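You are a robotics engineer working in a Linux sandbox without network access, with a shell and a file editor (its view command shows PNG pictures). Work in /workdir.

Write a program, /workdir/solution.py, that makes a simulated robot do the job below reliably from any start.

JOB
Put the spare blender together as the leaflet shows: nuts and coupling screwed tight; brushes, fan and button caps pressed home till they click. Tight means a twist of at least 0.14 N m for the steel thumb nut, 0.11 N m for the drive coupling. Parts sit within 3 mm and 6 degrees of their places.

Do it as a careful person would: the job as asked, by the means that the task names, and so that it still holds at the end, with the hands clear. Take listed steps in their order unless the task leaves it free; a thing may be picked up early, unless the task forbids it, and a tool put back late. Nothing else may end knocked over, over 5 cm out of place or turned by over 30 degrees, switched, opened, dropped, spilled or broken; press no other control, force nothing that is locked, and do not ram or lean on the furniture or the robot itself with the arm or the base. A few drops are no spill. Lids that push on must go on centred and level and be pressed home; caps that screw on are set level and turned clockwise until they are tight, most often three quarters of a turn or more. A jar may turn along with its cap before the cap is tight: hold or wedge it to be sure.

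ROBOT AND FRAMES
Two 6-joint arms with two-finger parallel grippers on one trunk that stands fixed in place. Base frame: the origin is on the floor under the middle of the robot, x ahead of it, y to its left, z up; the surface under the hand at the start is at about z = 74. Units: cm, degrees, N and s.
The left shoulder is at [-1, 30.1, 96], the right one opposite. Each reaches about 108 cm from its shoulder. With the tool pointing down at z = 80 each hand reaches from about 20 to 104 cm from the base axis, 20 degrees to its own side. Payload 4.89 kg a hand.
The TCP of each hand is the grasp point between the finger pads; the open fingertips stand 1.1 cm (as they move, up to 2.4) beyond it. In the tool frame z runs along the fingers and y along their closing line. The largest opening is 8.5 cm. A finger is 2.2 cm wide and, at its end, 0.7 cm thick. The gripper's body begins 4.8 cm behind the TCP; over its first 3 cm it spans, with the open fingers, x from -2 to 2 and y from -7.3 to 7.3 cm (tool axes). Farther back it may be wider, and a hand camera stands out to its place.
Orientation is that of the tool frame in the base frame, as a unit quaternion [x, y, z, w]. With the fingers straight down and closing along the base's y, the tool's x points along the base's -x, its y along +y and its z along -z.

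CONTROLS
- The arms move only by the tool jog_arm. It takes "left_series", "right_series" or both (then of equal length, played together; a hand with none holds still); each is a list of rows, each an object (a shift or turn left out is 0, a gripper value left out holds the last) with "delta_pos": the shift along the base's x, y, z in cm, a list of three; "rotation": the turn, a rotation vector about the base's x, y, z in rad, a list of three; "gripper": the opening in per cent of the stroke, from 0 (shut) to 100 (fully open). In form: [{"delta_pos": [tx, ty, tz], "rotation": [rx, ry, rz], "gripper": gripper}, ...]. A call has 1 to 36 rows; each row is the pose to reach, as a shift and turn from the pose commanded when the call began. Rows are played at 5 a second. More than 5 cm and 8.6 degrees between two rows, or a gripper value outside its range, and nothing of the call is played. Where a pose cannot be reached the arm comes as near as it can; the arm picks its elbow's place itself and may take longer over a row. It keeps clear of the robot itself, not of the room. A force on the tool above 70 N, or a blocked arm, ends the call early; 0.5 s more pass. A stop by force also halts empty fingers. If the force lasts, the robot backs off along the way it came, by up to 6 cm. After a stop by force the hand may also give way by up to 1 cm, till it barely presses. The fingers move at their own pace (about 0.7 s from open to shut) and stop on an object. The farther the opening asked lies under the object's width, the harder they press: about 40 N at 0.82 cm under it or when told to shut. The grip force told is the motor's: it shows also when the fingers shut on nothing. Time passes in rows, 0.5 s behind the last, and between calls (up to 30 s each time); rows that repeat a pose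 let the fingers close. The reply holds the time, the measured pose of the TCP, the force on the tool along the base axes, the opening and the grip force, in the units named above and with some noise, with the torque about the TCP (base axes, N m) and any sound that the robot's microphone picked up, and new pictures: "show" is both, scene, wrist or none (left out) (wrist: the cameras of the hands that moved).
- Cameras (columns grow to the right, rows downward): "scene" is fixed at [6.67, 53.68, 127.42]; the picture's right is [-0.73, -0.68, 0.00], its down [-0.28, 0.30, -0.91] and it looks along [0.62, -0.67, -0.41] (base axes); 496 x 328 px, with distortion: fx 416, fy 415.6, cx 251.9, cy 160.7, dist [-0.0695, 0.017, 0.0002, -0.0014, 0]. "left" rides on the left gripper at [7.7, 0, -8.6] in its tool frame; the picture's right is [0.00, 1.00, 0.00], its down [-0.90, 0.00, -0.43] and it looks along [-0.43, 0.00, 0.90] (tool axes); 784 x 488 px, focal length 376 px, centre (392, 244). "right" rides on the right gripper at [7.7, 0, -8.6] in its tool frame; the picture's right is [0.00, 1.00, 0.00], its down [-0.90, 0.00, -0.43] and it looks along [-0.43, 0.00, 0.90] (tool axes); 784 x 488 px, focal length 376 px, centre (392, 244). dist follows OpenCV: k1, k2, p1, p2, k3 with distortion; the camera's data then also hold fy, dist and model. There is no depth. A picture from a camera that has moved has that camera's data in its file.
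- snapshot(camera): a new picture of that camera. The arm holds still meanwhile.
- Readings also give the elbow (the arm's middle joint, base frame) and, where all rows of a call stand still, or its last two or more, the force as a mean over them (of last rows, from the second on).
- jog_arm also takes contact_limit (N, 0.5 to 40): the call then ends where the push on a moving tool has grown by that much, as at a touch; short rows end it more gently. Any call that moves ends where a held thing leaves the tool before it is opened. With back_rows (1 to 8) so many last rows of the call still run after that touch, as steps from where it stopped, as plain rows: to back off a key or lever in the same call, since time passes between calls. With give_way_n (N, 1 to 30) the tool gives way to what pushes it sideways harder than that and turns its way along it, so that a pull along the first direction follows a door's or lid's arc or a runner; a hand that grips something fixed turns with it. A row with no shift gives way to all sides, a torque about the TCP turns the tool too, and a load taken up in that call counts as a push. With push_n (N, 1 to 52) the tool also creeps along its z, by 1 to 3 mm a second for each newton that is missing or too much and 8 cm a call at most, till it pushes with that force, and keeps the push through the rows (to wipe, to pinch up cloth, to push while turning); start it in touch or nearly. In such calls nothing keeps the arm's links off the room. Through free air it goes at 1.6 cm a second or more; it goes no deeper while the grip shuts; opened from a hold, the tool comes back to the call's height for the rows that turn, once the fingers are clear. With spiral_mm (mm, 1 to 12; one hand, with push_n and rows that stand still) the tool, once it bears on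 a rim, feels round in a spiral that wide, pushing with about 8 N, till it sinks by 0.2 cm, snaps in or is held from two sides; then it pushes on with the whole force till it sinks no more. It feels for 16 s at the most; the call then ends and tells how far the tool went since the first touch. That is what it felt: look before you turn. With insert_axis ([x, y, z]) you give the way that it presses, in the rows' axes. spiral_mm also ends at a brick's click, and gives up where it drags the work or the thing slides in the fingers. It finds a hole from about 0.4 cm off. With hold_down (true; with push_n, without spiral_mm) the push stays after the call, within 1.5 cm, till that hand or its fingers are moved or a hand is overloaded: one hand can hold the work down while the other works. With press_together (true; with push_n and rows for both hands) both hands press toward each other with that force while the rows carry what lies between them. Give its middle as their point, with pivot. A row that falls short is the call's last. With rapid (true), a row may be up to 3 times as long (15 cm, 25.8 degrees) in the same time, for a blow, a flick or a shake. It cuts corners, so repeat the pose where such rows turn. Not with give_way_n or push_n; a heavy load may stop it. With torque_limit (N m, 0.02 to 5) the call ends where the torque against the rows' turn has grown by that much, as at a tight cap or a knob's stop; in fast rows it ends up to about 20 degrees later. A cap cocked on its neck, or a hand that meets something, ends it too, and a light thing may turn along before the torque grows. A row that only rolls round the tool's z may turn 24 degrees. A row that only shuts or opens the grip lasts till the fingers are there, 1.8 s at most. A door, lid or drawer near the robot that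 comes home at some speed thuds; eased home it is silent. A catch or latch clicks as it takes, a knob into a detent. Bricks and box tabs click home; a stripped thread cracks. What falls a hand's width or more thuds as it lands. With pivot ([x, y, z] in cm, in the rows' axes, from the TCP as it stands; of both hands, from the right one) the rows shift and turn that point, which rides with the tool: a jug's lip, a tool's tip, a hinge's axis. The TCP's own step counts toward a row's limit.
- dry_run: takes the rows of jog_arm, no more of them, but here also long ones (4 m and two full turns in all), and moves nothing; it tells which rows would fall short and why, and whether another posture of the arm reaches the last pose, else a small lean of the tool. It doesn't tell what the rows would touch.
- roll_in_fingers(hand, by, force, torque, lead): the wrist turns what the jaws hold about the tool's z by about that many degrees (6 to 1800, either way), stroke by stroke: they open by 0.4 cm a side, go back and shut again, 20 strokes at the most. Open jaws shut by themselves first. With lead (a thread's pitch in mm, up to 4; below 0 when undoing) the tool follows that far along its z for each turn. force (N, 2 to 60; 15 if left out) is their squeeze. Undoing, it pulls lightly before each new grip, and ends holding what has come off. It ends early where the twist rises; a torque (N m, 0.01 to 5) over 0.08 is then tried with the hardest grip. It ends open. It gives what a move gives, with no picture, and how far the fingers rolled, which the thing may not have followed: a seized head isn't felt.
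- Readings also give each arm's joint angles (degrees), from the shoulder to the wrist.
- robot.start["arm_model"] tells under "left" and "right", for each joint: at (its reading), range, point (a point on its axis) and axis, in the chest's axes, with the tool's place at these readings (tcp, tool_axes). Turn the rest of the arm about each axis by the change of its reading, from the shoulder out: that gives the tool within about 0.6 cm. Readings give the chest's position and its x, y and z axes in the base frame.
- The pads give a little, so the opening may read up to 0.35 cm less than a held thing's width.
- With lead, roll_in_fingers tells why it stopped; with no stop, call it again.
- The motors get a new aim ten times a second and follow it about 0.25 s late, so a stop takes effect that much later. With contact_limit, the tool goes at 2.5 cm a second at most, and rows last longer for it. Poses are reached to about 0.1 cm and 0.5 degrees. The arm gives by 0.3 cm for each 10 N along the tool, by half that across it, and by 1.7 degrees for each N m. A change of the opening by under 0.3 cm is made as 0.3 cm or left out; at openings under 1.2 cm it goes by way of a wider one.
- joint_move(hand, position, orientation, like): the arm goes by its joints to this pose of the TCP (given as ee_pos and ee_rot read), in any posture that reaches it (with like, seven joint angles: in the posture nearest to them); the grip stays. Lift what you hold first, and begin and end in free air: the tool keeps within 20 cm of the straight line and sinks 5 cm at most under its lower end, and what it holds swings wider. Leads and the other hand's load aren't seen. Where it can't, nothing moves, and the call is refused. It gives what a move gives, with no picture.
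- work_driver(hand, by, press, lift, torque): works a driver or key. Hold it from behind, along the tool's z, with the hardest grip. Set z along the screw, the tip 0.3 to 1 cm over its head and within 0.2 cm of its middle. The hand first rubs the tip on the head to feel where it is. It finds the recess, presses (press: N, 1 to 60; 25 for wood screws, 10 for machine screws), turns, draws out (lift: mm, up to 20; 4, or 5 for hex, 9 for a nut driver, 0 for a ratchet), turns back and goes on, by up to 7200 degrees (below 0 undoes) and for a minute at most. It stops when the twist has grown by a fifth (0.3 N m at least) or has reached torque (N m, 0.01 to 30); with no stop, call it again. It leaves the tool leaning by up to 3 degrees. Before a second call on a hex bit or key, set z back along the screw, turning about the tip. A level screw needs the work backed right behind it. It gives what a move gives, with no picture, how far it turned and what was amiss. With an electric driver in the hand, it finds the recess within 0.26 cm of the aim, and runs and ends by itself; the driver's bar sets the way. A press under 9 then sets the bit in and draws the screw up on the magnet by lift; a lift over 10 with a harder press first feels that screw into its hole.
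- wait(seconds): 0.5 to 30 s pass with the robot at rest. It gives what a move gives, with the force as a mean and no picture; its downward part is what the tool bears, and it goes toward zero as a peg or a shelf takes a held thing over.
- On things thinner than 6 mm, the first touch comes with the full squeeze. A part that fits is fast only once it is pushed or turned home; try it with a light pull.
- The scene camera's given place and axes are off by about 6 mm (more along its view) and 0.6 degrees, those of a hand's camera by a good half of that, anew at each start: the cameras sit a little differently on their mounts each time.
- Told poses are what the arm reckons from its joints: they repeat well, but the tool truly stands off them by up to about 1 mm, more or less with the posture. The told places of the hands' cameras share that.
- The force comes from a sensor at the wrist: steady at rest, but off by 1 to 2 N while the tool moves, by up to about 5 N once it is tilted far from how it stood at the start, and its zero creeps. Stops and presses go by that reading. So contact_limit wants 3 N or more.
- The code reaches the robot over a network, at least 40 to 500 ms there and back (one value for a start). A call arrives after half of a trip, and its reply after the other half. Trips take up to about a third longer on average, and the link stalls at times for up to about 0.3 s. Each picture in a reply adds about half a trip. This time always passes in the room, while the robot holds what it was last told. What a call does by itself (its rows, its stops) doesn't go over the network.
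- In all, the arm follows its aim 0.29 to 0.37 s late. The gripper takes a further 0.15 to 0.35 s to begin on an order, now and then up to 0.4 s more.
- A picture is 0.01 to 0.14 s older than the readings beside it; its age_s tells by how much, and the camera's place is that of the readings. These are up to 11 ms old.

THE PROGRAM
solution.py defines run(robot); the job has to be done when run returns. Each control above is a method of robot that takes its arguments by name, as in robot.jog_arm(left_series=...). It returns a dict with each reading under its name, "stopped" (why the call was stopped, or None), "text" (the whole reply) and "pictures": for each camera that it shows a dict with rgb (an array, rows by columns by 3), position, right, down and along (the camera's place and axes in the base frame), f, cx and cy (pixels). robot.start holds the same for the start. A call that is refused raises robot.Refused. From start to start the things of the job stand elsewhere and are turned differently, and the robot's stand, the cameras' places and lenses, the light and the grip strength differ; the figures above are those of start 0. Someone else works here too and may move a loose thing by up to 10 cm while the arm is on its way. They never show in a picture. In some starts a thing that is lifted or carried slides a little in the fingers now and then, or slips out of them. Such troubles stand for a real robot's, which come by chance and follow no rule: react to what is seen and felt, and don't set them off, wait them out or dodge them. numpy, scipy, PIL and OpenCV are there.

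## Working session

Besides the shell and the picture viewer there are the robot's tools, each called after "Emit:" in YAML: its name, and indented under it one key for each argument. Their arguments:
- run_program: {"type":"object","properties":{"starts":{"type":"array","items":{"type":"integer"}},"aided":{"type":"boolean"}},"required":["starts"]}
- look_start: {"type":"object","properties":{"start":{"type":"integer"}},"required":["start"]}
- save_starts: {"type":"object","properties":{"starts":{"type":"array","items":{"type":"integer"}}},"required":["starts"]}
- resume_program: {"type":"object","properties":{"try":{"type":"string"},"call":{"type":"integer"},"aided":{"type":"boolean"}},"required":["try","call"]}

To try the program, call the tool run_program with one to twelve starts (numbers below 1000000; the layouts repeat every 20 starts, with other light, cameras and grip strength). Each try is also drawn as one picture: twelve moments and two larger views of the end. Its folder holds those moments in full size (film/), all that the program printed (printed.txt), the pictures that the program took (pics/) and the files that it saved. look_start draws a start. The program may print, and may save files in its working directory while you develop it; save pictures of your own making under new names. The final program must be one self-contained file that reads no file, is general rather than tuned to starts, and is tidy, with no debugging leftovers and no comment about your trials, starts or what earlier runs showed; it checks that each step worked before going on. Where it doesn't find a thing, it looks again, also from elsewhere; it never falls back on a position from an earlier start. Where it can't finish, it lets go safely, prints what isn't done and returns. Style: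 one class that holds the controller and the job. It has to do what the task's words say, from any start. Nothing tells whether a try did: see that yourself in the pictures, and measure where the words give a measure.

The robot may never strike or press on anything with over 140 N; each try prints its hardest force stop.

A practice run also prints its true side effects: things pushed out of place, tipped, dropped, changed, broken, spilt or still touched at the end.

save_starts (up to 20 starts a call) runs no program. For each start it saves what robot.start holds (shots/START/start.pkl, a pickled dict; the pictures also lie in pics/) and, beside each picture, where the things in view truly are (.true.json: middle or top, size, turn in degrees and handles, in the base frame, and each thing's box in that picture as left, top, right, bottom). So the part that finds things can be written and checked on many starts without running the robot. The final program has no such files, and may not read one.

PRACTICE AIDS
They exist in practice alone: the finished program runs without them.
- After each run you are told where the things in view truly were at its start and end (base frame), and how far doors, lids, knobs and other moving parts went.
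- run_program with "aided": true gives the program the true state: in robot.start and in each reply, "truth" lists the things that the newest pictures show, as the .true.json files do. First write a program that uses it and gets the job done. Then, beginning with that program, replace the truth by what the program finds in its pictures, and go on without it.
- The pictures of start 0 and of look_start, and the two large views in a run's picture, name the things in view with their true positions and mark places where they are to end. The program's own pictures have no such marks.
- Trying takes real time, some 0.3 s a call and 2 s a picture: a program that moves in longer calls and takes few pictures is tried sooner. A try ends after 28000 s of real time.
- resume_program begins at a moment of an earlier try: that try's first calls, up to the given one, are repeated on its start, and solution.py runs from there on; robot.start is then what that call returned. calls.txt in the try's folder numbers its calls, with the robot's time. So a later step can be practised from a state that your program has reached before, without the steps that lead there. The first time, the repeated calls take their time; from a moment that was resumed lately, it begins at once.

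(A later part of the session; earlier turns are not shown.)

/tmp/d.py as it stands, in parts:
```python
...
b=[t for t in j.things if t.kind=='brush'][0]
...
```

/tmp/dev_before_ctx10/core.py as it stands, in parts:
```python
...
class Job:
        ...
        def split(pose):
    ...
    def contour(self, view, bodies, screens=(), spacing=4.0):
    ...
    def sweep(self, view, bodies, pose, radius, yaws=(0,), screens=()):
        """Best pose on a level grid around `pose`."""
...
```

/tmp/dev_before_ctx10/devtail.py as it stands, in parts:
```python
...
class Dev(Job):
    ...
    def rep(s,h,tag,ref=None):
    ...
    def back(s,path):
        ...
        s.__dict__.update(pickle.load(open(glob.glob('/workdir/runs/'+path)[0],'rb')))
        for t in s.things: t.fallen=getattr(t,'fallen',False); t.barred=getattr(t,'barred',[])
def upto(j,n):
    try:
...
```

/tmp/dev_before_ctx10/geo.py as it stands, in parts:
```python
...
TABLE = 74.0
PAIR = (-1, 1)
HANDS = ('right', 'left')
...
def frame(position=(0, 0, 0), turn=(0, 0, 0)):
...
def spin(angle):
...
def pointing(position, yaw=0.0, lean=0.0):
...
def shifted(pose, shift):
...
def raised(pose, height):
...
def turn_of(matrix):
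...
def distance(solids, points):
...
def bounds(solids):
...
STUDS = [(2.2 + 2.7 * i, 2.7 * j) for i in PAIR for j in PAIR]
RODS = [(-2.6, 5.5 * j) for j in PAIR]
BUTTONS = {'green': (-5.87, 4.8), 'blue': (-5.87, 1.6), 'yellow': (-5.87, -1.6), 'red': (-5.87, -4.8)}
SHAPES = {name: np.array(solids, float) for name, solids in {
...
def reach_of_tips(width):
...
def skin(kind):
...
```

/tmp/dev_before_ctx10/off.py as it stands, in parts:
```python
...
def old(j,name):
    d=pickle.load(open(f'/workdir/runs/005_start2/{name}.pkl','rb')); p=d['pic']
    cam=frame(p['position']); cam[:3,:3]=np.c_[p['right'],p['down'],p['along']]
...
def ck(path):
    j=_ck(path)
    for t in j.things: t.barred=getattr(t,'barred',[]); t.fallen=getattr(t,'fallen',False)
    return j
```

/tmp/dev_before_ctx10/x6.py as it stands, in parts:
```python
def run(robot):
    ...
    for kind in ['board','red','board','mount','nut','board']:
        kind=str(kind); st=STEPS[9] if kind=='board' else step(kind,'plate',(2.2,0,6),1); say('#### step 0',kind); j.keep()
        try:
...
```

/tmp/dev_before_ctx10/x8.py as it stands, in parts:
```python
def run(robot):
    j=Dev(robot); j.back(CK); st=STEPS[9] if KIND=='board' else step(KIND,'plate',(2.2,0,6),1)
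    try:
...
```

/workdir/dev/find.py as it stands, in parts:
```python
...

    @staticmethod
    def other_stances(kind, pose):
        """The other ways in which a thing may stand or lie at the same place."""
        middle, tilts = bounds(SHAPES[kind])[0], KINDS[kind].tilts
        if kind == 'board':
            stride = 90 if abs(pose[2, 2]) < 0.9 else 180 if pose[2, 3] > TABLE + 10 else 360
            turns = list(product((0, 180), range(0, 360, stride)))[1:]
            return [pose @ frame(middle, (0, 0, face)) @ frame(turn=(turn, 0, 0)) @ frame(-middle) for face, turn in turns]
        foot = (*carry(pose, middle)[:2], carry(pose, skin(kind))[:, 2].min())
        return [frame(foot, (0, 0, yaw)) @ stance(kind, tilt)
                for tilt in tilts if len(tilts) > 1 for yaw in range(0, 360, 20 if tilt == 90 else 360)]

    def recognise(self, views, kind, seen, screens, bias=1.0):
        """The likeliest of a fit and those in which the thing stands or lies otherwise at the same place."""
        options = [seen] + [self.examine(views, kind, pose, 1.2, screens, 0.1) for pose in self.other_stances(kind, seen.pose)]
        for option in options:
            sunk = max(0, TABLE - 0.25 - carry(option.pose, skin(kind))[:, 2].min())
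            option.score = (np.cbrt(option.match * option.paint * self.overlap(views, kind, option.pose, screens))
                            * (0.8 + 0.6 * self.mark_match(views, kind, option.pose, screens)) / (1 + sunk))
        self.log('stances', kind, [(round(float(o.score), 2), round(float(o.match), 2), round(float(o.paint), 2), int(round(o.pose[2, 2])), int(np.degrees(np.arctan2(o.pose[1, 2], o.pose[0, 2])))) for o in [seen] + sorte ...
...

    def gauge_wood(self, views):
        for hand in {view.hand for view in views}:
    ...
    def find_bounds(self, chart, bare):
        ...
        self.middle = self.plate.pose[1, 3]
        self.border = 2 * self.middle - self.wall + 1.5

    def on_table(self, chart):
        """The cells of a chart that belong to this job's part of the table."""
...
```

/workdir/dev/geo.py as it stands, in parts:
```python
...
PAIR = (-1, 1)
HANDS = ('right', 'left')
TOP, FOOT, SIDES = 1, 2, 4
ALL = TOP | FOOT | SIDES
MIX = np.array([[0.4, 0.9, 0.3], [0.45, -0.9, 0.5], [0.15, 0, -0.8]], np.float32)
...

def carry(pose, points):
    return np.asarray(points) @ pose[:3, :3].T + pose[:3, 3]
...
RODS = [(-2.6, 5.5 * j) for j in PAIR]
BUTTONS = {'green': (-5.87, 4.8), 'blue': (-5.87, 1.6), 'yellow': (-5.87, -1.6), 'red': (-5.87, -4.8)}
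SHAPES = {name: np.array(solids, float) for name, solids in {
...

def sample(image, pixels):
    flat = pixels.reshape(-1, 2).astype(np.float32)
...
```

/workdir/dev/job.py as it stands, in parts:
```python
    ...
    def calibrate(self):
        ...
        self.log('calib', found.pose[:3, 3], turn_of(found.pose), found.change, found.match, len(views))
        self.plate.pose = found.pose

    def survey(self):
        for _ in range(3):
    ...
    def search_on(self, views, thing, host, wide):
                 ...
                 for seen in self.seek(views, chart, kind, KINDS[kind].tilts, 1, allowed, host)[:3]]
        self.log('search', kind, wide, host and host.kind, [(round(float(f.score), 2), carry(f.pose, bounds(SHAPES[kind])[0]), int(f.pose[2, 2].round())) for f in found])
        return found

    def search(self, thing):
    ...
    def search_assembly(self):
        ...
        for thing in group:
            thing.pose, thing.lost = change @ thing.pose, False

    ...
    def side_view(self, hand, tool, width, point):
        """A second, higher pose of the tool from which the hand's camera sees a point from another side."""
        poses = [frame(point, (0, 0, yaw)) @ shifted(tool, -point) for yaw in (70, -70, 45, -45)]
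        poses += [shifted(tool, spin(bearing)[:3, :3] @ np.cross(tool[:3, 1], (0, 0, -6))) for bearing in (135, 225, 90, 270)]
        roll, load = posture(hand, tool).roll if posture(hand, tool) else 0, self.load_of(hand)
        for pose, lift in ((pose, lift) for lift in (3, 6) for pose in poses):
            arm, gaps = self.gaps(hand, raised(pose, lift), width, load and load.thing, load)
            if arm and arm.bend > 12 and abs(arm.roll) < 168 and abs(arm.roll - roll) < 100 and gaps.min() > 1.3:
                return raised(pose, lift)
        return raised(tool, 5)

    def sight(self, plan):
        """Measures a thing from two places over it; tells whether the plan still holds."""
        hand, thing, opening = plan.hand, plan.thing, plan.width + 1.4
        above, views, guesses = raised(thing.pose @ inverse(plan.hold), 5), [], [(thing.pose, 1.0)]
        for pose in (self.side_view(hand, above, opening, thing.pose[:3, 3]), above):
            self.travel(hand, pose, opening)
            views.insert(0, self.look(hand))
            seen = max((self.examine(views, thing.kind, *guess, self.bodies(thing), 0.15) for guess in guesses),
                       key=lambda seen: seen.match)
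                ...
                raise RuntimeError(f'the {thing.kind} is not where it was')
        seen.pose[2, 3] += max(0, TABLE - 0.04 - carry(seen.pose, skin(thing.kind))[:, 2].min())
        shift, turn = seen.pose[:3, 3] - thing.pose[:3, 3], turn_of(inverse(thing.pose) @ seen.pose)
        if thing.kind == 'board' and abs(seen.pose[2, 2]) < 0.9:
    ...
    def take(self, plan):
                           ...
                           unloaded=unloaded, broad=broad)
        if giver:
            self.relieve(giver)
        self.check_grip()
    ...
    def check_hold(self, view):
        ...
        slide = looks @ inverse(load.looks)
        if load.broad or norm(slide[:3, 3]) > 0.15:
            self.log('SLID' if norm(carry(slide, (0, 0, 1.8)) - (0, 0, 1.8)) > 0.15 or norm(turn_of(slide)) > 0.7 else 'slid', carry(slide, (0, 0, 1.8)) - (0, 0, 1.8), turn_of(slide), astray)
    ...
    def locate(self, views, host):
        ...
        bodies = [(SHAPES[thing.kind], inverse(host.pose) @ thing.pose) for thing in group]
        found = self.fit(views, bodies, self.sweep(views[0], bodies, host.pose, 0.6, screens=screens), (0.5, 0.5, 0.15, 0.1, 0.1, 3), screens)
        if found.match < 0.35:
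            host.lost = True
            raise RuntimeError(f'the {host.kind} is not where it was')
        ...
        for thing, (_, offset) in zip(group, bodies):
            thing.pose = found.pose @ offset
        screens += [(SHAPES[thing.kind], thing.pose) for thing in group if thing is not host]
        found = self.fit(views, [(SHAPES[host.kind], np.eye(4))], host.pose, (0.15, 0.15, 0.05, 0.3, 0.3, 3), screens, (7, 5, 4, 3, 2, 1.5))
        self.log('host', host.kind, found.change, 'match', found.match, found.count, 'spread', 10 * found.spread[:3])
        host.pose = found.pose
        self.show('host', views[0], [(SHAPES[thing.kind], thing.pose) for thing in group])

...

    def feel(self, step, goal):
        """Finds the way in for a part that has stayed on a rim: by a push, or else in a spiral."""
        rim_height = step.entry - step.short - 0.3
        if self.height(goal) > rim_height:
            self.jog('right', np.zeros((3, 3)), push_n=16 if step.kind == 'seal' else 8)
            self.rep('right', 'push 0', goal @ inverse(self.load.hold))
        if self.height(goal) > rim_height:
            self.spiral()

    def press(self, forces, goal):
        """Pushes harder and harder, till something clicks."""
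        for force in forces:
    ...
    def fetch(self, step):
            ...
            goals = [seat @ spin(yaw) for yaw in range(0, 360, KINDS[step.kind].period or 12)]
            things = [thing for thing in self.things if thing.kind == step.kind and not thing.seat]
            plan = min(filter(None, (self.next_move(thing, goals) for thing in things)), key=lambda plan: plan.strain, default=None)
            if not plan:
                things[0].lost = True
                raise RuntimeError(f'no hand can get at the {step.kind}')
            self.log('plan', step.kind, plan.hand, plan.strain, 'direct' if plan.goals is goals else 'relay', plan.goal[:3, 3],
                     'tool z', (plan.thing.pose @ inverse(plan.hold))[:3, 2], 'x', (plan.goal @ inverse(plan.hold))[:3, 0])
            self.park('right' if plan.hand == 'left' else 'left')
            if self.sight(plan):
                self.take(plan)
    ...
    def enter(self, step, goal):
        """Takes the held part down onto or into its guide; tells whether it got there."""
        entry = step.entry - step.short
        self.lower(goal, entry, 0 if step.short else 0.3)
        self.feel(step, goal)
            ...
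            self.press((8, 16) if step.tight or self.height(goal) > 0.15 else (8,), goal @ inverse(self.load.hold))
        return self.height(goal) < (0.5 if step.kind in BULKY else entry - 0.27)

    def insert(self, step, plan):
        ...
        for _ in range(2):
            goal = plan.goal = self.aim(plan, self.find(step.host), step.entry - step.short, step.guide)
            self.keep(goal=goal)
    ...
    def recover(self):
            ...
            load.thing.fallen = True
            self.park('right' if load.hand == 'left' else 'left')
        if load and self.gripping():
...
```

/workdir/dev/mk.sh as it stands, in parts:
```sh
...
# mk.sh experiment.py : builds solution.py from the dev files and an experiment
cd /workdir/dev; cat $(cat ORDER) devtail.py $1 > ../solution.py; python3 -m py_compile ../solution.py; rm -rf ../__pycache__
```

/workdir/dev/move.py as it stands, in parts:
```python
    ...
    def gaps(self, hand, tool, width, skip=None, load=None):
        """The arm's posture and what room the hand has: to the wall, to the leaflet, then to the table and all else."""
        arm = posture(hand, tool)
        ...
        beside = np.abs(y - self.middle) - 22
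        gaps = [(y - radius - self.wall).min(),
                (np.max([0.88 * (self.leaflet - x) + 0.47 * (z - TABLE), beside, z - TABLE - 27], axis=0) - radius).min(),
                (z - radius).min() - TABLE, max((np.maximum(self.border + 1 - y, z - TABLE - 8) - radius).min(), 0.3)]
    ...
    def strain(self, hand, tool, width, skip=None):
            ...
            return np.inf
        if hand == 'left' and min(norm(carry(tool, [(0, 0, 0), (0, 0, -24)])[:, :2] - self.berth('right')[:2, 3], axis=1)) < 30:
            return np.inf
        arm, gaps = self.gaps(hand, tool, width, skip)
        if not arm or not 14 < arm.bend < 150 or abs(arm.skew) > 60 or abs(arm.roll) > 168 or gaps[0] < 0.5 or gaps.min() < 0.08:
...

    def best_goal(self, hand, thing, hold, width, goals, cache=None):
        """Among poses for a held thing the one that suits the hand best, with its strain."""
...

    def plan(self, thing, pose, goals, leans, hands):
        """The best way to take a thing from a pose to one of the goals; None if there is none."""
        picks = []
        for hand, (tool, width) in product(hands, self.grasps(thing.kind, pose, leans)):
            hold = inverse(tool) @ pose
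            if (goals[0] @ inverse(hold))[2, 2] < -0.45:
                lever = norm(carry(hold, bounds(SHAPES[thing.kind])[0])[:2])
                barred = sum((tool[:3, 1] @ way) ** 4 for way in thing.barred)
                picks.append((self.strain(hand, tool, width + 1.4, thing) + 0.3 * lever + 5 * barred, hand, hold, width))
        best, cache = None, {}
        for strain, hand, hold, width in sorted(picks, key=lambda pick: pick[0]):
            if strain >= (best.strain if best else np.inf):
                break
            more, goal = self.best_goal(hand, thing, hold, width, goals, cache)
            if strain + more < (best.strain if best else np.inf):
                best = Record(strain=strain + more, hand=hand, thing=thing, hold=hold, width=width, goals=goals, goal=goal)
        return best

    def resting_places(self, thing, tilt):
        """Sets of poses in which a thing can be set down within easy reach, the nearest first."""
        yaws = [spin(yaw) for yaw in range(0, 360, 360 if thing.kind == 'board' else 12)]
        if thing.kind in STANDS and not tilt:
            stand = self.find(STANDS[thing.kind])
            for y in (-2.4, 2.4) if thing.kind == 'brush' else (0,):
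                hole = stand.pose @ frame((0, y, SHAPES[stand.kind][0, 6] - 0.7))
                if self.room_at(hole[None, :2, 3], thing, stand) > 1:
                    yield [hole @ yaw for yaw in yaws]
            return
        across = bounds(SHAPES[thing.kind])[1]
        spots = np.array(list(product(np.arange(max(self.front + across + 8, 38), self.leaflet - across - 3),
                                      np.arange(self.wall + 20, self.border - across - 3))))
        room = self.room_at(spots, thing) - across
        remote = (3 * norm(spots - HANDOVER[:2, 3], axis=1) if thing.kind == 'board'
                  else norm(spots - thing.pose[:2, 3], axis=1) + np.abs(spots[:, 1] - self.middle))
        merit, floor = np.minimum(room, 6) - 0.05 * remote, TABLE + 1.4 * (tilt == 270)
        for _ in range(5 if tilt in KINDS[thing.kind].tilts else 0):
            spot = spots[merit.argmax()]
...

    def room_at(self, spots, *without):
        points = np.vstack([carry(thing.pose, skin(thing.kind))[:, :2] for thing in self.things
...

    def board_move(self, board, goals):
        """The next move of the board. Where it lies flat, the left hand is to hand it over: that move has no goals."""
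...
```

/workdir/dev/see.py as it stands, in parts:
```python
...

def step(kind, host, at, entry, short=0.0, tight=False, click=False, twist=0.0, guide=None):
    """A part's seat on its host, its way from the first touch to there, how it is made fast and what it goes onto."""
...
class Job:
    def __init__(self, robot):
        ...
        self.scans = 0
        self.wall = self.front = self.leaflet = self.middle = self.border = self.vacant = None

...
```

```bash
cd /workdir && cat > /tmp/ed.py <<'EOF'
exec(open('/tmp/sub.py').read())
# geometry
sub('geo.py',"HANDS = ('right', 'left')\n","HANDS = ('right', 'left')\nOTHER = dict(zip(HANDS, HANDS[::-1]))\n")
sub('geo.py',"BUTTONS = {'green': (-5.87, 4.8), 'blue': (-5.87, 1.6), 'yellow': (-5.87, -1.6), 'red': (-5.87, -4.8)}","BUTTONS = {'green': (-5.8, 4.8), 'blue': (-5.8, 1.6), 'yellow': (-5.8, -1.6), 'red': (-5.8, -4.8)}")
sub('geo.py','''def carry(pose, points):''','''def levelled(pose, height):
    return frame((*pose[:2, 3], height), (0, 0, np.degrees(np.arctan2(pose[1, 0], pose[0, 0]))))


def carry(pose, points):''')
sub('geo.py','''def sample(image, pixels):''','''def hull(arm, tool):
    """Balls that cover an arm with its hand."""
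    return np.vstack([arm.balls, np.c_[carry(tool, [(0, 0, -2), (0, 0, -10), (7, 0, -10)]), (5, 5, 4)]])


def sample(image, pixels):''')
between('see.py','def step(kind','BULKY =','''def step(kind, host, at, entry, caught, short=0.0, tight=False, click=False, twist=0.0, guide=None):
    """A part's seat on its host; how far above that it first touches, how far above it its guide has surely caught it,
    and how far above it the fingers let go; how it is made fast, and what it goes onto."""
    return Record(kind=kind, host=host, seat=frame(at), entry=entry - short, caught=caught - short, short=short,
                  tight=tight or click, click=click, twist=twist, guide=guide)


STEPS = [
    *(step('mount', 'plate', (x, y, 1.53), 2.62, 2.0, short=0.8) for x, y in STUDS),
    step('motor', 'plate', (2.2, 0, 2.98), 1.2, 0.5),
    *(step('brush', 'motor', (0, 3.35 * j, 2.26), 1.4, 0.95, click=True) for j in PAIR),
    step('fan', 'motor', (0, 0, 5.5), 4.85, 1.0, click=True, guide='shaft'),
    step('capacitor', 'plate', (-5.7, -4.5, 1.6), 1.15, 0.45),
    step('board', 'plate', (-5.5, 1.6, 1.7), 1.25, 0.6),
    step('housing', 'plate', (0, 0, 1.6), 11.6, 0.45),
    step('deck', 'plate', (0, 0, 10.78), 2.6, 0.45),
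    *(step('nut', 'deck', (x, y, 0.65), 1.42, 1.05, twist=0.14, guide='rod') for x, y in RODS),
    step('seal', 'deck', (2.2, 0, 0.54), 2.04, 1.76, tight=True, guide='shaft'),
    step('coupling', 'deck', (2.2, 0, 1.44), 1.14, 0.85, twist=0.11, guide='shaft'),
    *(step(colour, 'deck', (x, y, 0.73), 0.7, 0.32, click=True) for colour, (x, y) in BUTTONS.items()),
]
''')
sub('see.py','self.middle = self.border = self.vacant = None','self.middle = self.border = self.vacant = self.parked = None')
# finding
sub('find.py','''        self.border = 2 * self.middle - self.wall + 1.5
''','''        self.border = 2 * self.middle - self.wall + 1.5
        self.parked = {hand: hull(posture(hand, self.berth(hand)), self.berth(hand)) for hand in HANDS}
''')
sub('find.py','''    def gauge_wood(self''','''    def apart(self, kind, pose):
        """Tells whether a thing in this pose would be another one than those that are known."""
        middle = carry(pose, bounds(SHAPES[kind])[0])
        return all(distance(solids, carry(inverse(place), middle)) > -0.1 and norm(carry(place, bounds(solids)[0]) - middle) > 0.8
                   for solids, place in self.bodies())

    def gauge_wood(self''')
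sub('job.py','''int(f.pose[2, 2].round())) for f in found])
        return found
''','''int(f.pose[2, 2].round())) for f in found])
        return [seen for seen in found if self.apart(kind, seen.pose)]
''')
sub('job.py','''        self.plate.pose = found.pose

''','''        self.plate.pose = levelled(found.pose, TABLE)

''')
# moving
sub('move.py','''what room the hand has: to the wall, to the leaflet, then to the table and all else."""''','''its room: to the wall or the parked arm, to the leaflet, then to the table and all else."""''')
sub('move.py','''        gaps = [(y - radius - self.wall).min(),
''','''        mine, other = hull(arm, tool)[:, None], self.parked[OTHER[hand]]
        gaps = [min((y - radius - self.wall).min(), (norm(mine[..., :3] - other[:, :3], axis=2) - mine[..., 3] - other[:, 3]).min() - 6),
''')
sub('move.py','''        if hand == 'left' and min(norm(carry(tool, [(0, 0, 0), (0, 0, -24)])[:, :2] - self.berth('right')[:2, 3], axis=1)) < 30:
            return np.inf
''','')
sub('move.py','''    def best_goal(self''','''    @staticmethod
    def makeshift_grasps(kind, pose):
        """Ways to get some hold of a thing that is hemmed in: aslant, off its middle or by its upper part."""
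        points, size = carry(pose, skin(kind)), bounds(SHAPES[kind])[1]
        middle, low = carry(pose, bounds(SHAPES[kind])[0]), points[:, 2].min()
        yaws = np.degrees(np.arctan2(pose[1, 2], pose[0, 2])) + np.arange(0, 360, 90 if kind == 'board' else 15)
        found = []
        for yaw, aside, height in product(yaws, (0, -0.65, 0.65), (low + 0.15, middle[2] - 0.25)):
            spot = pointing((*middle[:2], height), yaw)
            across = carry(inverse(spot), points)[:, 1]
            width, centre = np.ptp(across), (across.min() + across.max()) / 2
            for lean in LEANS if width < 7.5 else ():
                tool = pinch(carry(spot, (aside * size, centre, 0)), yaw, lean, width)
                x, y, z = carry(inverse(tool), points).T
                if all(((np.abs(x) < 0.95) & (z < reach_of_tips(width) - 0.15) & (j * y > width / 2 - 0.08)).any() for j in PAIR):
                    found.append((tool, width))
        return found

    def best_goal(self''')
between('move.py','    def plan(self','    def resting_places(','''    def plan(self, thing, pose, goals, leans, hands):
        """The best way to take a thing from a pose to one of the goals, if any; without leans, by a makeshift grasp."""
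        grasps, slack = (self.grasps(thing.kind, pose, leans), 1.4) if leans else (self.makeshift_grasps(thing.kind, pose), 0.6)
        picks = []
        for hand, (tool, width) in product(hands, grasps):
            hold = inverse(tool) @ pose
            if (goals[0] @ inverse(hold))[2, 2] < -0.45:
                lever = norm(carry(hold, bounds(SHAPES[thing.kind])[0])[:2])
                barred = sum(3 * (tool[:3, 1] @ old[:3, 1]) ** 4 + 8 * np.exp(-norm(turn_of(inverse(old) @ tool)) / 25) for old in thing.barred)
                picks.append((self.strain(hand, tool, width + slack, thing) + 0.3 * lever + barred, hand, hold, width))
        best, cache = None, {}
        for strain, hand, hold, width in sorted(picks, key=lambda pick: pick[0]):
            if strain >= (best.strain if best else np.inf):
                break
            more, goal = self.best_goal(hand, thing, hold, width, goals, cache)
            if strain + more < (best.strain if best else np.inf):
                best = Record(strain=strain + more, hand=hand, thing=thing, hold=hold, width=width, opening=width + slack,
                              makeshift=not leans, goals=goals, goal=goal)
        return best

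    def open_spots(self, thing):
        """Places on the table within easy reach that have room for a thing, the best first."""
        across = bounds(SHAPES[thing.kind])[1]
        spots = np.array(list(product(np.arange(max(self.front + across + 8, 38), self.leaflet - across - 3),
                                      np.arange(self.wall + 20, self.border - across - 3))))
        room = self.room_at(spots, thing) - across
        remote = (3 * norm(spots - HANDOVER[:2, 3], axis=1) if thing.kind == 'board'
                  else norm(spots - thing.pose[:2, 3], axis=1) + np.abs(spots[:, 1] - self.middle))
        merit = np.minimum(room, 6) - 0.05 * remote
        for _ in range(5):
            best = merit.argmax()
            if room[best] > 1.5:
                yield spots[best]
            merit[norm(spots - spots[best], axis=1) < 8] = -np.inf

''')
between('move.py','''        across = bounds(SHAPES[thing.kind])[1]
        spots = np.array(list(product(np.arange(max(self.front + across + 8, 38), self.leaflet - across - 3),
                                      np.arange(self.wall + 20, self.border - across - 3))))
        room = self.room_at(spots, thing) - across
        remote = (3 * norm(spots - HANDOVER[:2, 3], axis=1) if thing.kind == 'board'
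                  else norm(spots - thing.pose[:2, 3], axis=1) + np.abs(spots[:, 1] - self.middle))
        merit, floor''','    def room_at(','''        elif tilt in KINDS[thing.kind].tilts:
            for spot, heading in product(self.open_spots(thing), range(0, 360, 45 if tilt % 180 else 360)):
                yield [frame((*spot, TABLE + 1.4 * (tilt == 270)), (0, 0, heading)) @ stance(thing.kind, tilt) @ yaw for yaw in yaws]

''')
sub('move.py','''                    yield [hole @ yaw for yaw in yaws]
            return
''','''                    yield [hole @ yaw for yaw in yaws]
''')
sub('move.py','''Sets of poses in which a thing can be set down within easy reach, the nearest first.''','''Sets of poses in which a thing can be set down with this tilt, the best first.''')
sub('move.py','''    def board_move(self''','''    def rescue(self, thing):
        """A move that takes a hemmed-in thing out into the open, just as it lies."""
        foot = (*carry(thing.pose, bounds(SHAPES[thing.kind])[0])[:2], carry(thing.pose, skin(thing.kind))[:, 2].min())
        places = [frame((*spot, TABLE + 0.2), (0, 0, heading)) @ shifted(thing.pose, -np.array(foot))
                  for spot, heading in product(list(self.open_spots(thing))[:2], range(0, 360, 45))]
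        return self.plan(thing, thing.pose, places, None, HANDS) if places and thing.kind not in BULKY else None

    def board_move(self''')
# handling
sub('job.py','''        poses = [frame(point, (0, 0, yaw)) @ shifted(tool, -point) for yaw in (70, -70, 45, -45)]
        poses += [shifted(tool, spin(bearing)[:3, :3] @ np.cross(tool[:3, 1], (0, 0, -6))) for bearing in (135, 225, 90, 270)]
        roll, load = posture(hand, tool).roll if posture(hand, tool) else 0, self.load_of(hand)
''','''        roll, load = posture(hand, tool).roll if posture(hand, tool) else 0, self.load_of(hand)
        covered = load and load.thing.kind == 'deck'
        poses = [frame(point, (0, 0, yaw)) @ shifted(tool, -point) for yaw in (70, -70, 45, -45) if not covered]
        poses += [shifted(tool, spin(bearing)[:3, :3] @ np.cross(tool[:3, 1], (0, 0, -10 if covered else -6)))
                  for bearing in (135, 225, 90, 270)]
''')
sub('job.py','''        hand, thing, opening = plan.hand, plan.thing, plan.width + 1.4
        above, views, guesses = raised(thing.pose @ inverse(plan.hold), 5), [], [(thing.pose, 1.0)]
''','''        hand, thing, opening = plan.hand, plan.thing, plan.opening
        above, views, guesses = raised(thing.pose @ inverse(plan.hold), 5), [], [(thing.pose, 1.0)]
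        thing.barred.append(above)
''')
sub('job.py','''            self.travel(hand, pose, opening)
            views.insert(0, self.look(hand))
            seen = max(''','''            self.travel(hand, pose, opening)
            views.insert(0, self.look(hand))
            seen = max(''')
sub('job.py','''        seen.pose[2, 3] += max(0, TABLE - 0.04 - carry(seen.pose, skin(thing.kind))[:, 2].min())
''','''        gap = carry(seen.pose, skin(thing.kind))[:, 2].min() - TABLE
        if gap < (0 if thing.kind in STANDS and seen.pose[2, 2] > 0.9 else 0.3):
            seen.pose[2, 3] -= gap
''')
EOF
python3 /tmp/ed.py; grep -n "barred" dev/*.py | grep -v "old\.py\|off.py\|devtail"
```

```text
dev/find.py:8:        self.things.append(Record(kind=kind, pose=pose, lost=False, sure=False, fallen=False, seat=False, barred=[]))
dev/job.py:137:        thing.barred.append(above)
dev/job.py:171:            thing.barred.append(tool[:3, 1])
dev/move.py:228:                barred = sum(3 * (tool[:3, 1] @ old[:3, 1]) ** 4 + 8 * np.exp(-norm(turn_of(inverse(old) @ tool)) / 25) for old in thing.barred)
dev/move.py:229:                picks.append((self.strain(hand, tool, width + slack, thing) + 0.3 * lever + barred, hand, hold, width))
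```

```bash
cd /workdir && cat > /tmp/ed.py <<'EOF'
exec(open('/tmp/sub.py').read())
sub('job.py','''        thing.barred.append(above)
''','')
sub('job.py','''            self.travel(hand, pose, opening)
            views.insert(0, self.look(hand))
            seen = max(''','''            try:
                self.travel(hand, pose, opening)
            except RuntimeError:
                thing.barred.append(above)
                raise
            views.insert(0, self.look(hand))
            seen = max(''')
between('job.py','''            thing.barred.append(tool[:3, 1])''','''        if giver:
            self.relieve''','''            thing.barred.append(tool)
            raise RuntimeError(f'the fingers met something over the {thing.kind}')
        self.settle(hand, tool)
        spec, unloaded, width = KINDS[thing.kind], self.state[hand + '_wrist_force'][2], plan.width
        if plan.makeshift and thing.kind != 'board':
            width = min(width, spec.width, np.ptp(SHAPES[thing.kind][:, 5:7]))
        self.grip(hand, max(width - spec.squeeze, 0))
        self.rep(hand, 'grip', tool)
        hold = inverse(self.tool(hand)) @ thing.pose
        hold[1, 3] = plan.hold[1, 3]
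        broad, giver, thing.barred = thing.kind in BULKY or thing.kind == 'board' and width > 1, self.load, []
        self.load = Record(hand=hand, thing=thing, hold=hold, width=np.clip(self.width(hand), width, plan.width),
                           source=giver.source if giver else thing.pose, unloaded=unloaded, broad=broad)
''')
sub('job.py','''        if load.broad or norm(slide[:3, 3]) > 0.15:''','''        if load.broad or astray or not -0.35 < slide[2, 3] < 0.2:''')
between('job.py','''        found = self.fit(views, bodies, self.sweep(views[0], bodies, host.pose''','''        if found.match < 0.35:
            host.lost''','''        fullest = max(views, key=lambda view: len(self.contour(view, [(solids, host.pose @ offset) for solids, offset in bodies], screens)[0]))
        found = self.fit(views, bodies, self.sweep(fullest, bodies, host.pose, 0.6, screens=screens), (0.5, 0.5, 0.15, 0.1, 0.1, 3), screens)
''')
sub('job.py','''            thing.pose = found.pose @ offset
        screens +=''','''            thing.pose = levelled(found.pose @ offset, thing.pose[2, 3]) if thing.kind != 'board' else found.pose @ offset
        screens +=''')
sub('job.py','''        host.pose = found.pose
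''','''        host.pose = levelled(found.pose, host.pose[2, 3])
''')
sub('job.py','''levelled(found.pose @ offset, thing.pose[2, 3]) if thing.kind != 'board' else found.pose @ offset''','''levelled(found.pose @ offset, thing.pose[2, 3])''')
sub('job.py','''        twice = guide or host.kind == 'holder\'''','''        twice = guide or host.kind == 'holder' or plan.thing.kind == 'deck\'''')
sub('job.py','''            thing.pose, thing.lost = change @ thing.pose, False''','''            thing.pose, thing.lost = levelled(change @ thing.pose, thing.pose[2, 3]), False''')
between('job.py','    def feel(self','    def press(self','''    def feel(self, step, goal):
        """Works a part that has stayed on a rim further in, by a push or else in a spiral, for as long as that helps."""
        before = np.inf
        while step.caught < self.height(goal) < before - 0.15:
            before = self.height(goal)
            self.jog('right', np.zeros((3, 3)), push_n=16 if step.kind == 'seal' else 8)
            self.rep('right', 'push 0', goal @ inverse(self.load.hold))
            if self.height(goal) > max(step.caught, before - 0.15):
                self.spiral()

''')
sub('job.py','''        entry = step.entry - step.short
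        self.lower(goal, entry, 0 if step.short else 0.3)''','''        self.lower(goal, step.entry, 0 if step.short else 0.3)''')
sub('job.py','''        return self.height(goal) < (0.5 if step.kind in BULKY else entry - 0.27)''','''        return self.clicked or self.height(goal) < step.caught''')
sub('job.py','self.find(step.host), step.entry - step.short, step.guide)','self.find(step.host), step.entry, step.guide)')
sub('job.py','''            things = [thing for thing in self.things if thing.kind == step.kind and not thing.seat]
            plan = min(filter(None, (self.next_move(thing, goals) for thing in things)), key=lambda plan: plan.strain, default=None)
''','''            things = [thing for thing in self.things if thing.kind == step.kind and not thing.seat]
            things = [thing for thing in things if thing.fallen] or things
            plans = list(filter(None, (self.next_move(thing, goals) for thing in things)))
            plan = min(plans, key=lambda plan: plan.strain) if plans else self.rescue(things[0])
''')
sub('job.py',"""            self.park('right' if plan.hand == 'left' else 'left')
            if self.sight""","""            self.park(OTHER[plan.hand])
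            if self.sight""")
sub('job.py',"self.park('right' if load.hand == 'left' else 'left')","self.park(OTHER[load.hand])")
sub('job.py',"'direct' if plan.goals is goals else 'relay',","'direct' if plan.goals is goals else 'RESCUE' if plan.makeshift else 'relay',")
EOF
python3 /tmp/ed.py; sed -n '/def take/,/def relieve/p;/def check_hold/,/def release/p' dev/job.py; sed -i "s/step(kind,'plate',(2.2,0,6),1)/step(kind,'plate',(2.2,0,6),1,1)/; s/step(KIND,'plate',(2.2,0,6),1)/step(KIND,'plate',(2.2,0,6),1,1)/" dev/x6.py dev/x8.py
```

```text
    def take(self, plan):
        hand, thing = plan.hand, plan.thing
        tool = thing.pose @ inverse(plan.hold)
        self.glide(hand, raised(tool, 3), step=2.5)
        self.settle(hand, raised(tool, 3))
        if self.nudge(hand, (0, 0, -3), 0.5, contact_limit=8):
            self.nudge(hand, (0, 0, 4))
            thing.lost = True
            thing.barred.append(tool)
            raise RuntimeError(f'the fingers met something over the {thing.kind}')
        self.settle(hand, tool)
        spec, unloaded, width = KINDS[thing.kind], self.state[hand + '_wrist_force'][2], plan.width
        if plan.makeshift and thing.kind != 'board':
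            width = min(width, spec.width, np.ptp(SHAPES[thing.kind][:, 5:7]))
        self.grip(hand, max(width - spec.squeeze, 0))
        self.rep(hand, 'grip', tool)
        hold = inverse(self.tool(hand)) @ thing.pose
        hold[1, 3] = plan.hold[1, 3]
        broad, giver, thing.barred = thing.kind in BULKY or thing.kind == 'board' and width > 1, self.load, []
        self.load = Record(hand=hand, thing=thing, hold=hold, width=np.clip(self.width(hand), width, plan.width),
                           source=giver.source if giver else thing.pose, unloaded=unloaded, broad=broad)
        if giver:
            self.relieve(giver)
        self.check_grip()
        view = self.look(hand)
        self.load.hold = self.measure_hold(view, (0.06, 0.1, 0.02, 1, 0.3, 2) if broad else (0.06, 0.05, 0.01, 0.1, 0.1, 0.1))[0]
        self.load.looks = self.measure_slide(view)[0]
        self.lift(2.5)

    def relieve(self, giver):
    def check_hold(self, view):
        """Takes into account how the thing has slid in the fingers since it was gripped; tells whether it still sits well."""
        self.check_grip()
        load, (looks, match), astray = self.load, self.measure_slide(view), False
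        if not load.broad:
            starts = list(product((-1, -0.5, 0.5, 1), (-0.4, 0.1, 0.7), [0]))
            aside, better = self.measure_hold(view, (0.3, 0.01, 0.3, 0.1, 0.1, 0.1), starts)
            if better > match + 0.24:
                looks, astray = aside, True
        slide = looks @ inverse(load.looks)
        if load.broad or astray or not -0.35 < slide[2, 3] < 0.2:
            self.log('SLID' if norm(carry(slide, (0, 0, 1.8)) - (0, 0, 1.8)) > 0.15 or norm(turn_of(slide)) > 0.7 else 'slid', carry(slide, (0, 0, 1.8)) - (0, 0, 1.8), turn_of(slide), astray)
            load.hold, load.looks = slide @ load.hold, looks
        return load.broad or not astray and norm(slide[:3, 3]) < 0.4

    def assembly(self):
        return [thing for thing in self.things if thing.seat]

    def locate(self, views, host):
        """Finds the host in the views, with all that is put together on the plate if it belongs there."""
        group = self.assembly() if host.seat else [host]
        screens = [(SHAPES[thing.kind], thing.pose) for thing in self.things
                   if not thing.lost and not any(thing is other for other in group + [self.load and self.load.thing])]
        bodies = [(SHAPES[thing.kind], inverse(host.pose) @ thing.pose) for thing in group]
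        fullest = max(views, key=lambda view: len(self.contour(view, [(solids, host.pose @ offset) for solids, offset in bodies], screens)[0]))
        found = self.fit(views, bodies, self.sweep(fullest, bodies, host.pose, 0.6, screens=screens), (0.5, 0.5, 0.15, 0.1, 0.1, 3), screens)
        if found.match < 0.35:
            host.lost = True
            raise RuntimeError(f'the {host.kind} is not where it was')
        self.log('group', found.pose[:3, 3] - host.pose[:3, 3], turn_of(found.pose), 'match', found.match, found.count)
        for thing, (_, offset) in zip(group, bodies):
            thing.pose = levelled(found.pose @ offset, thing.pose[2, 3])
        screens += [(SHAPES[thing.kind], thing.pose) for thing in group if thing is not host]
        found = self.fit(views, [(SHAPES[host.kind], np.eye(4))], host.pose, (0.15, 0.15, 0.05, 0.3, 0.3, 3), screens, (7, 5, 4, 3, 2, 1.5))
        self.log('host', host.kind, found.change, 'match', found.match, found.count, 'spread', 10 * found.spread[:3])
        host.pose = levelled(found.pose, host.pose[2, 3])
        self.show('host', views[0], [(SHAPES[thing.kind], thing.pose) for thing in group])

    def aim(self, plan, host, entry, guide=None):
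        """Carries the thing over its place and measures where that is."""
        hand, offset = plan.hand, inverse(host.pose) @ plan.goal
        above, views = raised(plan.goal @ inverse(self.load.hold), entry + (7 if plan.thing.kind == 'fan' else 3)), []
        twice = guide or host.kind == 'holder' or plan.thing.kind == 'deck'
        for pose in ([self.side_view(hand, above, self.load.width, plan.goal[:3, 3])] if twice else []) + [above]:
            self.travel(hand, pose)
            self.check_grip()
            views.insert(0, self.look(hand))
        if not self.check_hold(views[0]) and host.seat:
            raise RuntimeError(f'the {plan.thing.kind} has slid in the fingers')
        self.locate(views, host)
        goal = host.pose @ offset
        if guide:
            body, tip = [(SHAPES[guide], np.eye(4))], raised(goal, entry)
            found = self.fit(views, body, self.sweep(views[0], body, tip, 0.3), (0.3, 0.3, 0.1, 0.1, 0.1, 0.1))
            self.log('tip', found.pose[:3, 3] - tip[:3, 3], 'match', found.match, found.count)
            self.show('tip', views[0], [(SHAPES[guide], found.pose)])
            if found.match > 0.35:
                goal[:2, 3] = found.pose[:2, 3]
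        return goal

    def release(self):
```

```bash
cd /workdir && for d in runs/033_* runs/023_*; do awk '/#### step 14/,/#### step 16/' $d/log.txt | grep "^tip\|^placed\|spiral #\|down #\|push 0" | sed 's/ F .*//; s/ \[[^]]*\] match \[.*//; s/#[0-9]* p//' | tr '\n' '|' | sed 's/  */ /g; s/placed seal[^|]*|/&\n      /' ; echo; done | grep . | cut -c1-260; f=$(awk '/#### step 15/,/#### step 16/' runs/033_start64/log.txt | grep -o "checkpoint [0-9]*" | head -1 | cut -d' ' -f2); python3 -c "
import cv2,glob
cv2.imwrite('view/a.jpg',cv2.resize(cv2.imread('runs/033_start64/${f}_tip.jpg')[250:700,500:1100],None,fx=2,fy=2))"
```

```text
 down [ 0.01 0.02 -0.04]|tip [-0.1 0. -0.02] match 0.73 52| down [-0.01 -0.03 1.82]| down [-0. -0.04 1.8 ]| push 0 [ 0.05 -0.04 1.25]|placed seal [0.04 0. 0.13]|
       down [-0.04 0.05 -0.02]|tip [-0.08 0.01 -0.04] match 0.57 52| down [-0. -0.06 0.65]| down [-0.01 0.03 0.67]|placed coupling [ 0.1 -0.07 0.05]|
tip [-0.09 0.04 -0.03] match 0.73 52| down [0.02 0.01 1.78]| down [0.02 0.01 1.77]| push 0 [0. 0.03 1.33]|placed seal [0.04 0.02 0.11]|
      tip [-0.08 0. 0.02] match 0.59 52| down [-0. -0.01 0.69]| down [ 0.02 -0. 0.69]|placed coupling [ 0.02 -0.07 0.12]|
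tip [-0.02 -0.05 0.01] match 0.72 52| down [0.04 0. 1.79]| down [0.04 0. 1.79]| push 0 [0.1 0.01 1.68]|placed seal [0.08 0.05 0.05]|
       down [0.03 0.01 0.02]|tip [ 0. -0.01 0.08] match 0.45 52| down [-0. -0. 0.47]| down [-0. -0. 0.47]|placed coupling [-0.03 -0.07 0.07]|
 down [-0.03 0.05 0.01]|tip [-0.11 0.09 0.03] match 0.75 52| down [-0. 0.02 1.74]| down [-0. 0.01 1.55]| down [0.03 0.01 0.27]|placed seal [0.05 0.03 0.06]|
       down [ 0.02 -0.02 -0.02]|tip [-0.1 0.09 -0.03] match 0.58 52| down [ 0.05 -0.06 0.63]| down [0.07 0. 0.63]|placed coupling [-0.03 -0.08 0.4 ]|
tip [-0.02 0.03 -0.02] match 0.62 52| down [0.03 0.01 1.76]| down [0.02 0.02 1.71]|placed seal [ 0.07 -0.02 0.08]|
      tip [-0.21 0.1 -0.03] match 0.35 52| down [-0.02 0.02 0.93]| down [-0.03 0.02 0.91]| push 0 [-0.07 0. 0.66]|placed coupling [-0.06 0.05 0.12]|
tip [0.07 0.02 0.03] match 0.69 52| down [-0.03 -0.02 1.84]| down [-0.03 -0.02 1.83]| push 0 [ 0.07 -0.06 1.13]|placed seal [0.06 0.04 0.11]|
      tip [-0.08 -0.11 -0.08] match 0.37 52| down [0.11 0.04 0.84]| down [0.11 0.05 0.82]|placed coupling [0.11 0.05 0.16]|
tip [-0.08 0.1 -0.02] match 0.78 52| down [0.04 0.02 2.09]| down [0.04 0.02 2.09]| push 0 [ 0.09 -0.01 1.99]| spiral [ 61.24 -22.11 88.88]|placed seal [0.13 0.01 0.05]|
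      tip [-0.18 0.16 -0.27] match 0.28 52| down [-0.02 0.06 0.88]| down [-0. 0.03 0.66]| down [0.02 0.02 0.65]|placed coupling [0.02 0.02 0.1 ]|
tip [ 0.01 -0.01 0.01] match 0.70 52| down [-0.03 -0.04 1.85]| down [-0.03 -0.03 1.84]| push 0 [-0.03 -0.01 1.8 ]| spiral [-0.2 -0.1 1.07]|placed seal [-0.03 -0.05 0.11]|
      tip [-0.06 -0.07 -0.05] match 0.52 52| down [-0. -0.03 0.6 ]| down [ 0.01 -0.02 0.61]|placed coupling [ 0.11 -0.01 0.11]|
tip [-0.06 0.13 -0.02] match 0.70 52| down [-0. 0.06 1.81]| down [-0. 0.06 1.79]| push 0 [-0.02 0.07 1.5 ]|placed seal [0.03 0.05 0.01]|
      tip [-0.04 0.12 0.02] match 0.55 52| down [-0.04 0. 0.62]| down [-0.04 0. 0.62]|placed coupling [ 0.1 -0.05 -0. ]|
tip [-0.02 0.1 -0.01] match 0.53 51| down [0.02 0.02 1.85]| down [0.01 0.02 1.84]| push 0 [0.01 0.02 1.82]| spiral [-0.08 -0.05 0.85]|placed seal [ 0.04 -0.02 0.08]|
      tip [ 0.01 -0.11 0.17] match 0.33 47| down [-0. -0.03 0.76]| down [ 0.01 -0.03 0.75]|placed coupling [ 0.04 -0.03 0.06]|
tip [-0.03 0.06 -0.06] match 0.71 52| down [-0. 0.05 1.84]| down [-0. 0.06 1.82]| push 0 [-0.01 0.06 1.64]|placed seal [0.08 0.02 0.06]|
       down [-0.02 -0.02 0.05]|tip [ 0.01 0.07 -0.06] match 0.50 52| down [ 0.04 -0.08 0.63]| down [ 0.04 -0.07 0.63]|placed coupling [-0.02 -0.08 0.13]|
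tip [0.06 0.06 0.05] match 0.58 52| down [-0.01 -0.03 1.93]| down [-0.02 -0.02 1.92]| push 0 [ 0.01 -0.02 1.38]|placed seal [-0. 0.02 0.14]|
       down [0.05 0.02 0.07]|tip [-0.15 -0.14 0.03] match 0.17 52| down [0.08 0.09 0.63]| down [0.08 0.08 0.63]|placed coupling [ 0. -0.08 0.18]|
 down [-0.01 0.01 -0.04]|tip [0.01 0.15 0.02] match 0.74 52| down [ 0.02 0.01 -0. ]|placed seal [-0. 0.02 0.01]|
       down [-0.01 0.03 -0. ]|tip [ 0.02 0.16 -0.09] match 0.35 48| down [-0.01 0.01 0.56]| down [0. 0.01 0.56]|placed coupling [ 0.05 -0.05 0.06]|
```

View /workdir/view/a.jpg

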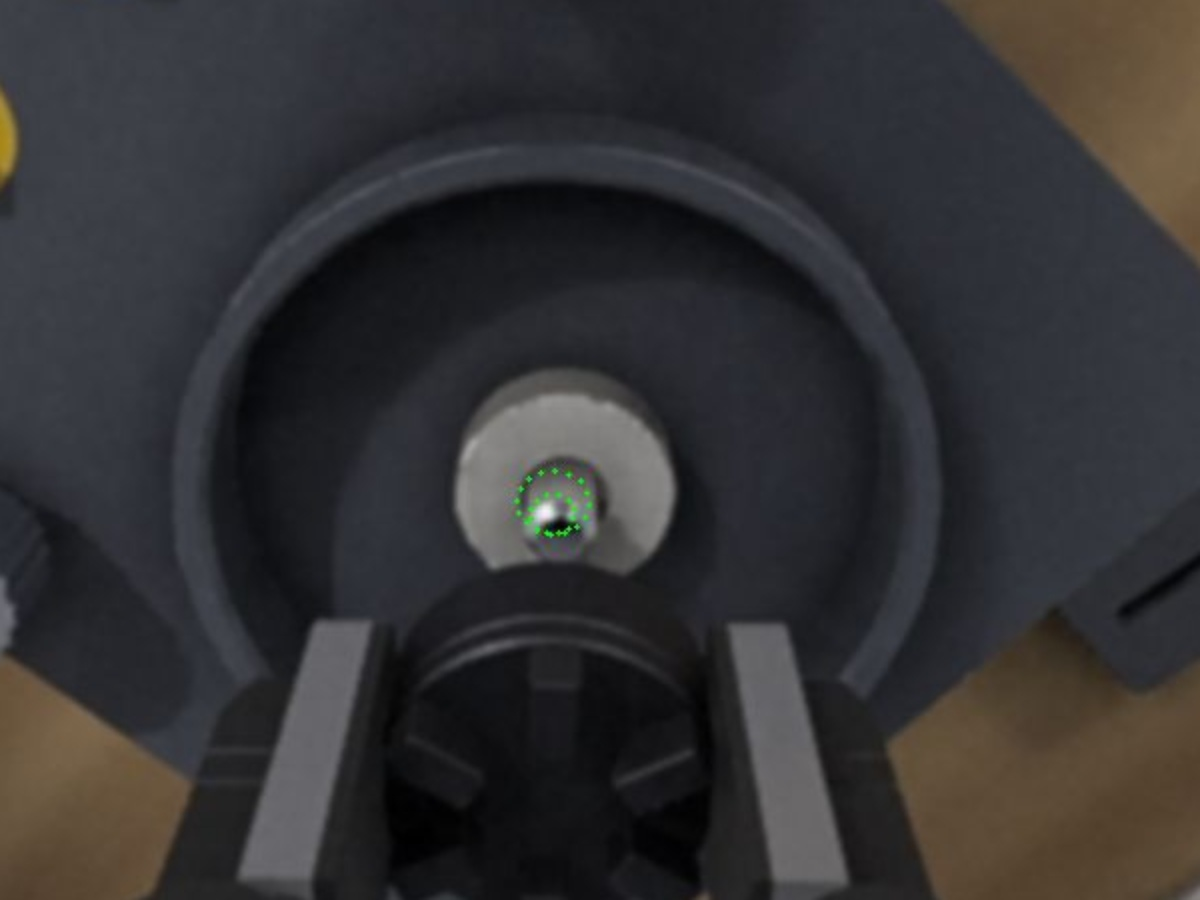

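```bash
cd /workdir && cat > /tmp/ed.py <<'EOF'
exec(open('/tmp/sub.py').read())
sub('see.py',"step('coupling', 'deck', (2.2, 0, 1.44), 1.14, 0.85, twist=0.11, guide='shaft')","step('coupling', 'seal', (0, 0, 0.9), 1.14, 0.85, twist=0.11)")
sub('job.py',"twice = guide or host.kind == 'holder' or plan.thing.kind == 'deck'","twice = guide or host.kind == 'holder' or plan.thing.kind in ('deck', 'coupling')")
sub('off.py','''    for t in j.things: t.barred=getattr(t,'barred',[]); t.fallen=getattr(t,'fallen',False)
''','''    for t in j.things: t.barred=[b for b in getattr(t,'barred',[]) if b.shape==(4,4)]; t.fallen=getattr(t,'fallen',False)
    j.parked={hand: hull(posture(hand, j.berth(hand)), j.berth(hand)) for hand in HANDS}
''')
sub('devtail.py','''        for t in s.things: t.fallen=getattr(t,'fallen',False); t.barred=getattr(t,'barred',[])
''','''        for t in s.things: t.fallen=getattr(t,'fallen',False); t.barred=[b for b in getattr(t,'barred',[]) if b.shape==(4,4)]
        s.parked={hand: hull(posture(hand, s.berth(hand)), s.berth(hand)) for hand in HANDS}
''')
EOF
python3 /tmp/ed.py; cat > /tmp/t3.py <<'EOF'
exec(open('/workdir/dev/off.py').read())
import re
def log(s,*a): print('   ',*[('%.2f'%x if isinstance(x,float) else x) for x in a],end='')
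Job.log=log; Job.show=lambda s,*a: None
for d in sorted(glob.glob('/workdir/runs/033_*')):
    for f in sorted(glob.glob(d+'/ck_*.pkl')):
        c=pickle.load(open(f,'rb'))
        if c.get('load') and 'goal' in c and c['load'].thing.kind=='coupling':
            n=int(f.split('_')[-1][:-4]); j=ck(f[len('/workdir/runs/'):]); vs=[vw(j,d.split('/')[-1],k) for k in (n,n-2)]
            s=j.find('seal'); old=s.pose.copy(); print(d[-7:],end=''); j.locate(vs,s)
            L=open(d+'/log.txt').read(); i=L.index('== checkpoint %d '%n); r=re.findall(r'down #\d+ p \[(.*?)\]',L[i:i+900])
            print('\n     seal-goal',s.pose[:2,3]-c['goal'][:2,3],r[:1])
EOF
python3 /tmp/t3.py 2>&1 | sed 's/spread.*//'; cat > /tmp/t4.py <<'EOF'
exec(open('/workdir/dev/off.py').read())
import re
Job.log=lambda s,*a: None
def state(d,k):
    L=open(d+'/log.txt').read(); c=int(re.search(r'== checkpoint (\d+)[^\n]*\n#### step %d '%k,L).group(1))
    return ck(d.split('/')[-1]+'/ck_%d.pkl'%c)
rng=np.random.default_rng(int(sys.argv[1])); tot={}
ds=[d for d in sorted(glob.glob('/workdir/runs/033_*')) if not d.endswith('52')]
for k in map(int,sys.argv[2:]):
  t0=time.time(); row=''
  for n in range(14):
    j=state(ds[n%7],k); st=STEPS[k]; t=[t for t in j.things if t.kind==st.kind and not t.seat][0]
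    host=j.find('deck') if k>11 else j.plate; z=host.pose[2,3]+SHAPES[host.kind][0,6]
    for _ in range(500):
        tilt=rng.choice([x for x in KINDS[st.kind].tilts]+[90]*(90 in KINDS[st.kind].tilts))
        c=carry(host.pose,(rng.uniform(-7.5,7.5),rng.uniform(-6.3,6.3),0))
        p=frame((c[0],c[1],z+.1*(host.kind=='deck')),(0,0,rng.uniform(0,360)))@stance(st.kind,tilt)
        pts=carry(p,skin(st.kind)); pts=np.vstack([pts,(pts+pts.mean(0))/2,pts.mean(0)[None]]); pts[:,2]=np.maximum(pts[:,2],z+.25)
        if all(distance(s,carry(inverse(q),pts)).min()>0.02 for s,q in j.bodies(t)): break
    t.pose=p; seat=raised(j.find(st.host).pose@st.seat,st.short); goals=[seat@spin(y) for y in range(0,360,12)]
    a=j.next_move(t,goals); b=None if a else j.rescue(t)
    row+='+' if a else 'r' if b else '-'
  print(k,STEPS[k].kind,row,'%.0fs'%(time.time()-t0),flush=True)
EOF
(timeout 560 python3 /tmp/t4.py 0 0 3 5 8 > /tmp/a.txt 2>&1 & timeout 560 python3 /tmp/t4.py 1 12 14 15 18 > /tmp/b.txt 2>&1; wait); cat /tmp/a.txt /tmp/b.txt
```

```text
start49    group [-0. -0.  0.] [-0.14 -0.02 -0.61] match 0.80 1465    host seal [ 0.05  0.02  0.06  0.   -0.04 -0.01] match 0.86 152 
     seal-goal [0.03 0.02] ['-0.   -0.06  0.65']
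start50    group [-0. -0.  0.] [  0.02  -0.06 -71.57] match 0.81 1386    host seal [ 0.05 -0.    0.06  0.02 -0.05 -0.02] match 0.87 154 
     seal-goal [0.03 0.03] ['-0.   -0.01  0.69']
start51    group [-0.  0.  0.] [  0.03   0.03 -47.44] match 0.82 1555    host seal [ 0.05  0.04  0.03 -0.04 -0.04 -0.02] match 0.80 158 
     seal-goal [0.04 0.01] ['-0.   -0.    0.47']
start61    group [-0.   -0.    0.01] [  0.    -0.1  -84.45] match 0.80 1435    host seal [ 0.05  0.02  0.06 -0.02 -0.09 -0.01] match 0.85 139 
     seal-goal [0.03 0.01] [' 0.05 -0.06  0.63']
start62    group [-0. -0.  0.] [-0.11 -0.04 59.53] match 0.83 1397    host seal [ 0.04 -0.    0.07 -0.03 -0.05  0.  ] match 0.89 142 
     seal-goal [0.03 0.02] ['-0.02  0.02  0.93']
start63    group [-0.   -0.    0.01] [ -0.21  -0.03 -58.65] match 0.79 1433    host seal [ 0.05  0.06  0.08 -0.02 -0.05  0.  ] match 0.82 137 
     seal-goal [0.2  0.17] ['0.11 0.04 0.84']
start64    group [-0.  0.  0.] [ -0.05  -0.17 -96.68] match 0.80 1408    host seal [ 0.13 -0.    0.02 -0.03 -0.04 -0.  ] match 0.87 133 
     seal-goal [0.05 0.09] ['-0.02  0.06  0.88']
0 mount ++rr+++r+++r++ 71s
3 mount r+r+r+++r+++r+ 79s
5 brush r+-+++r++rr-++ 231s
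8 capacitor -+r++++r-+++++ 142s
12 nut +r++++++r+rr+r 109s
14 seal ++rrr-r++r+r++ 91s
15 coupling +r++++++++rrr+ 96s
18 yellow +r+-r+r++---+- 222s
```

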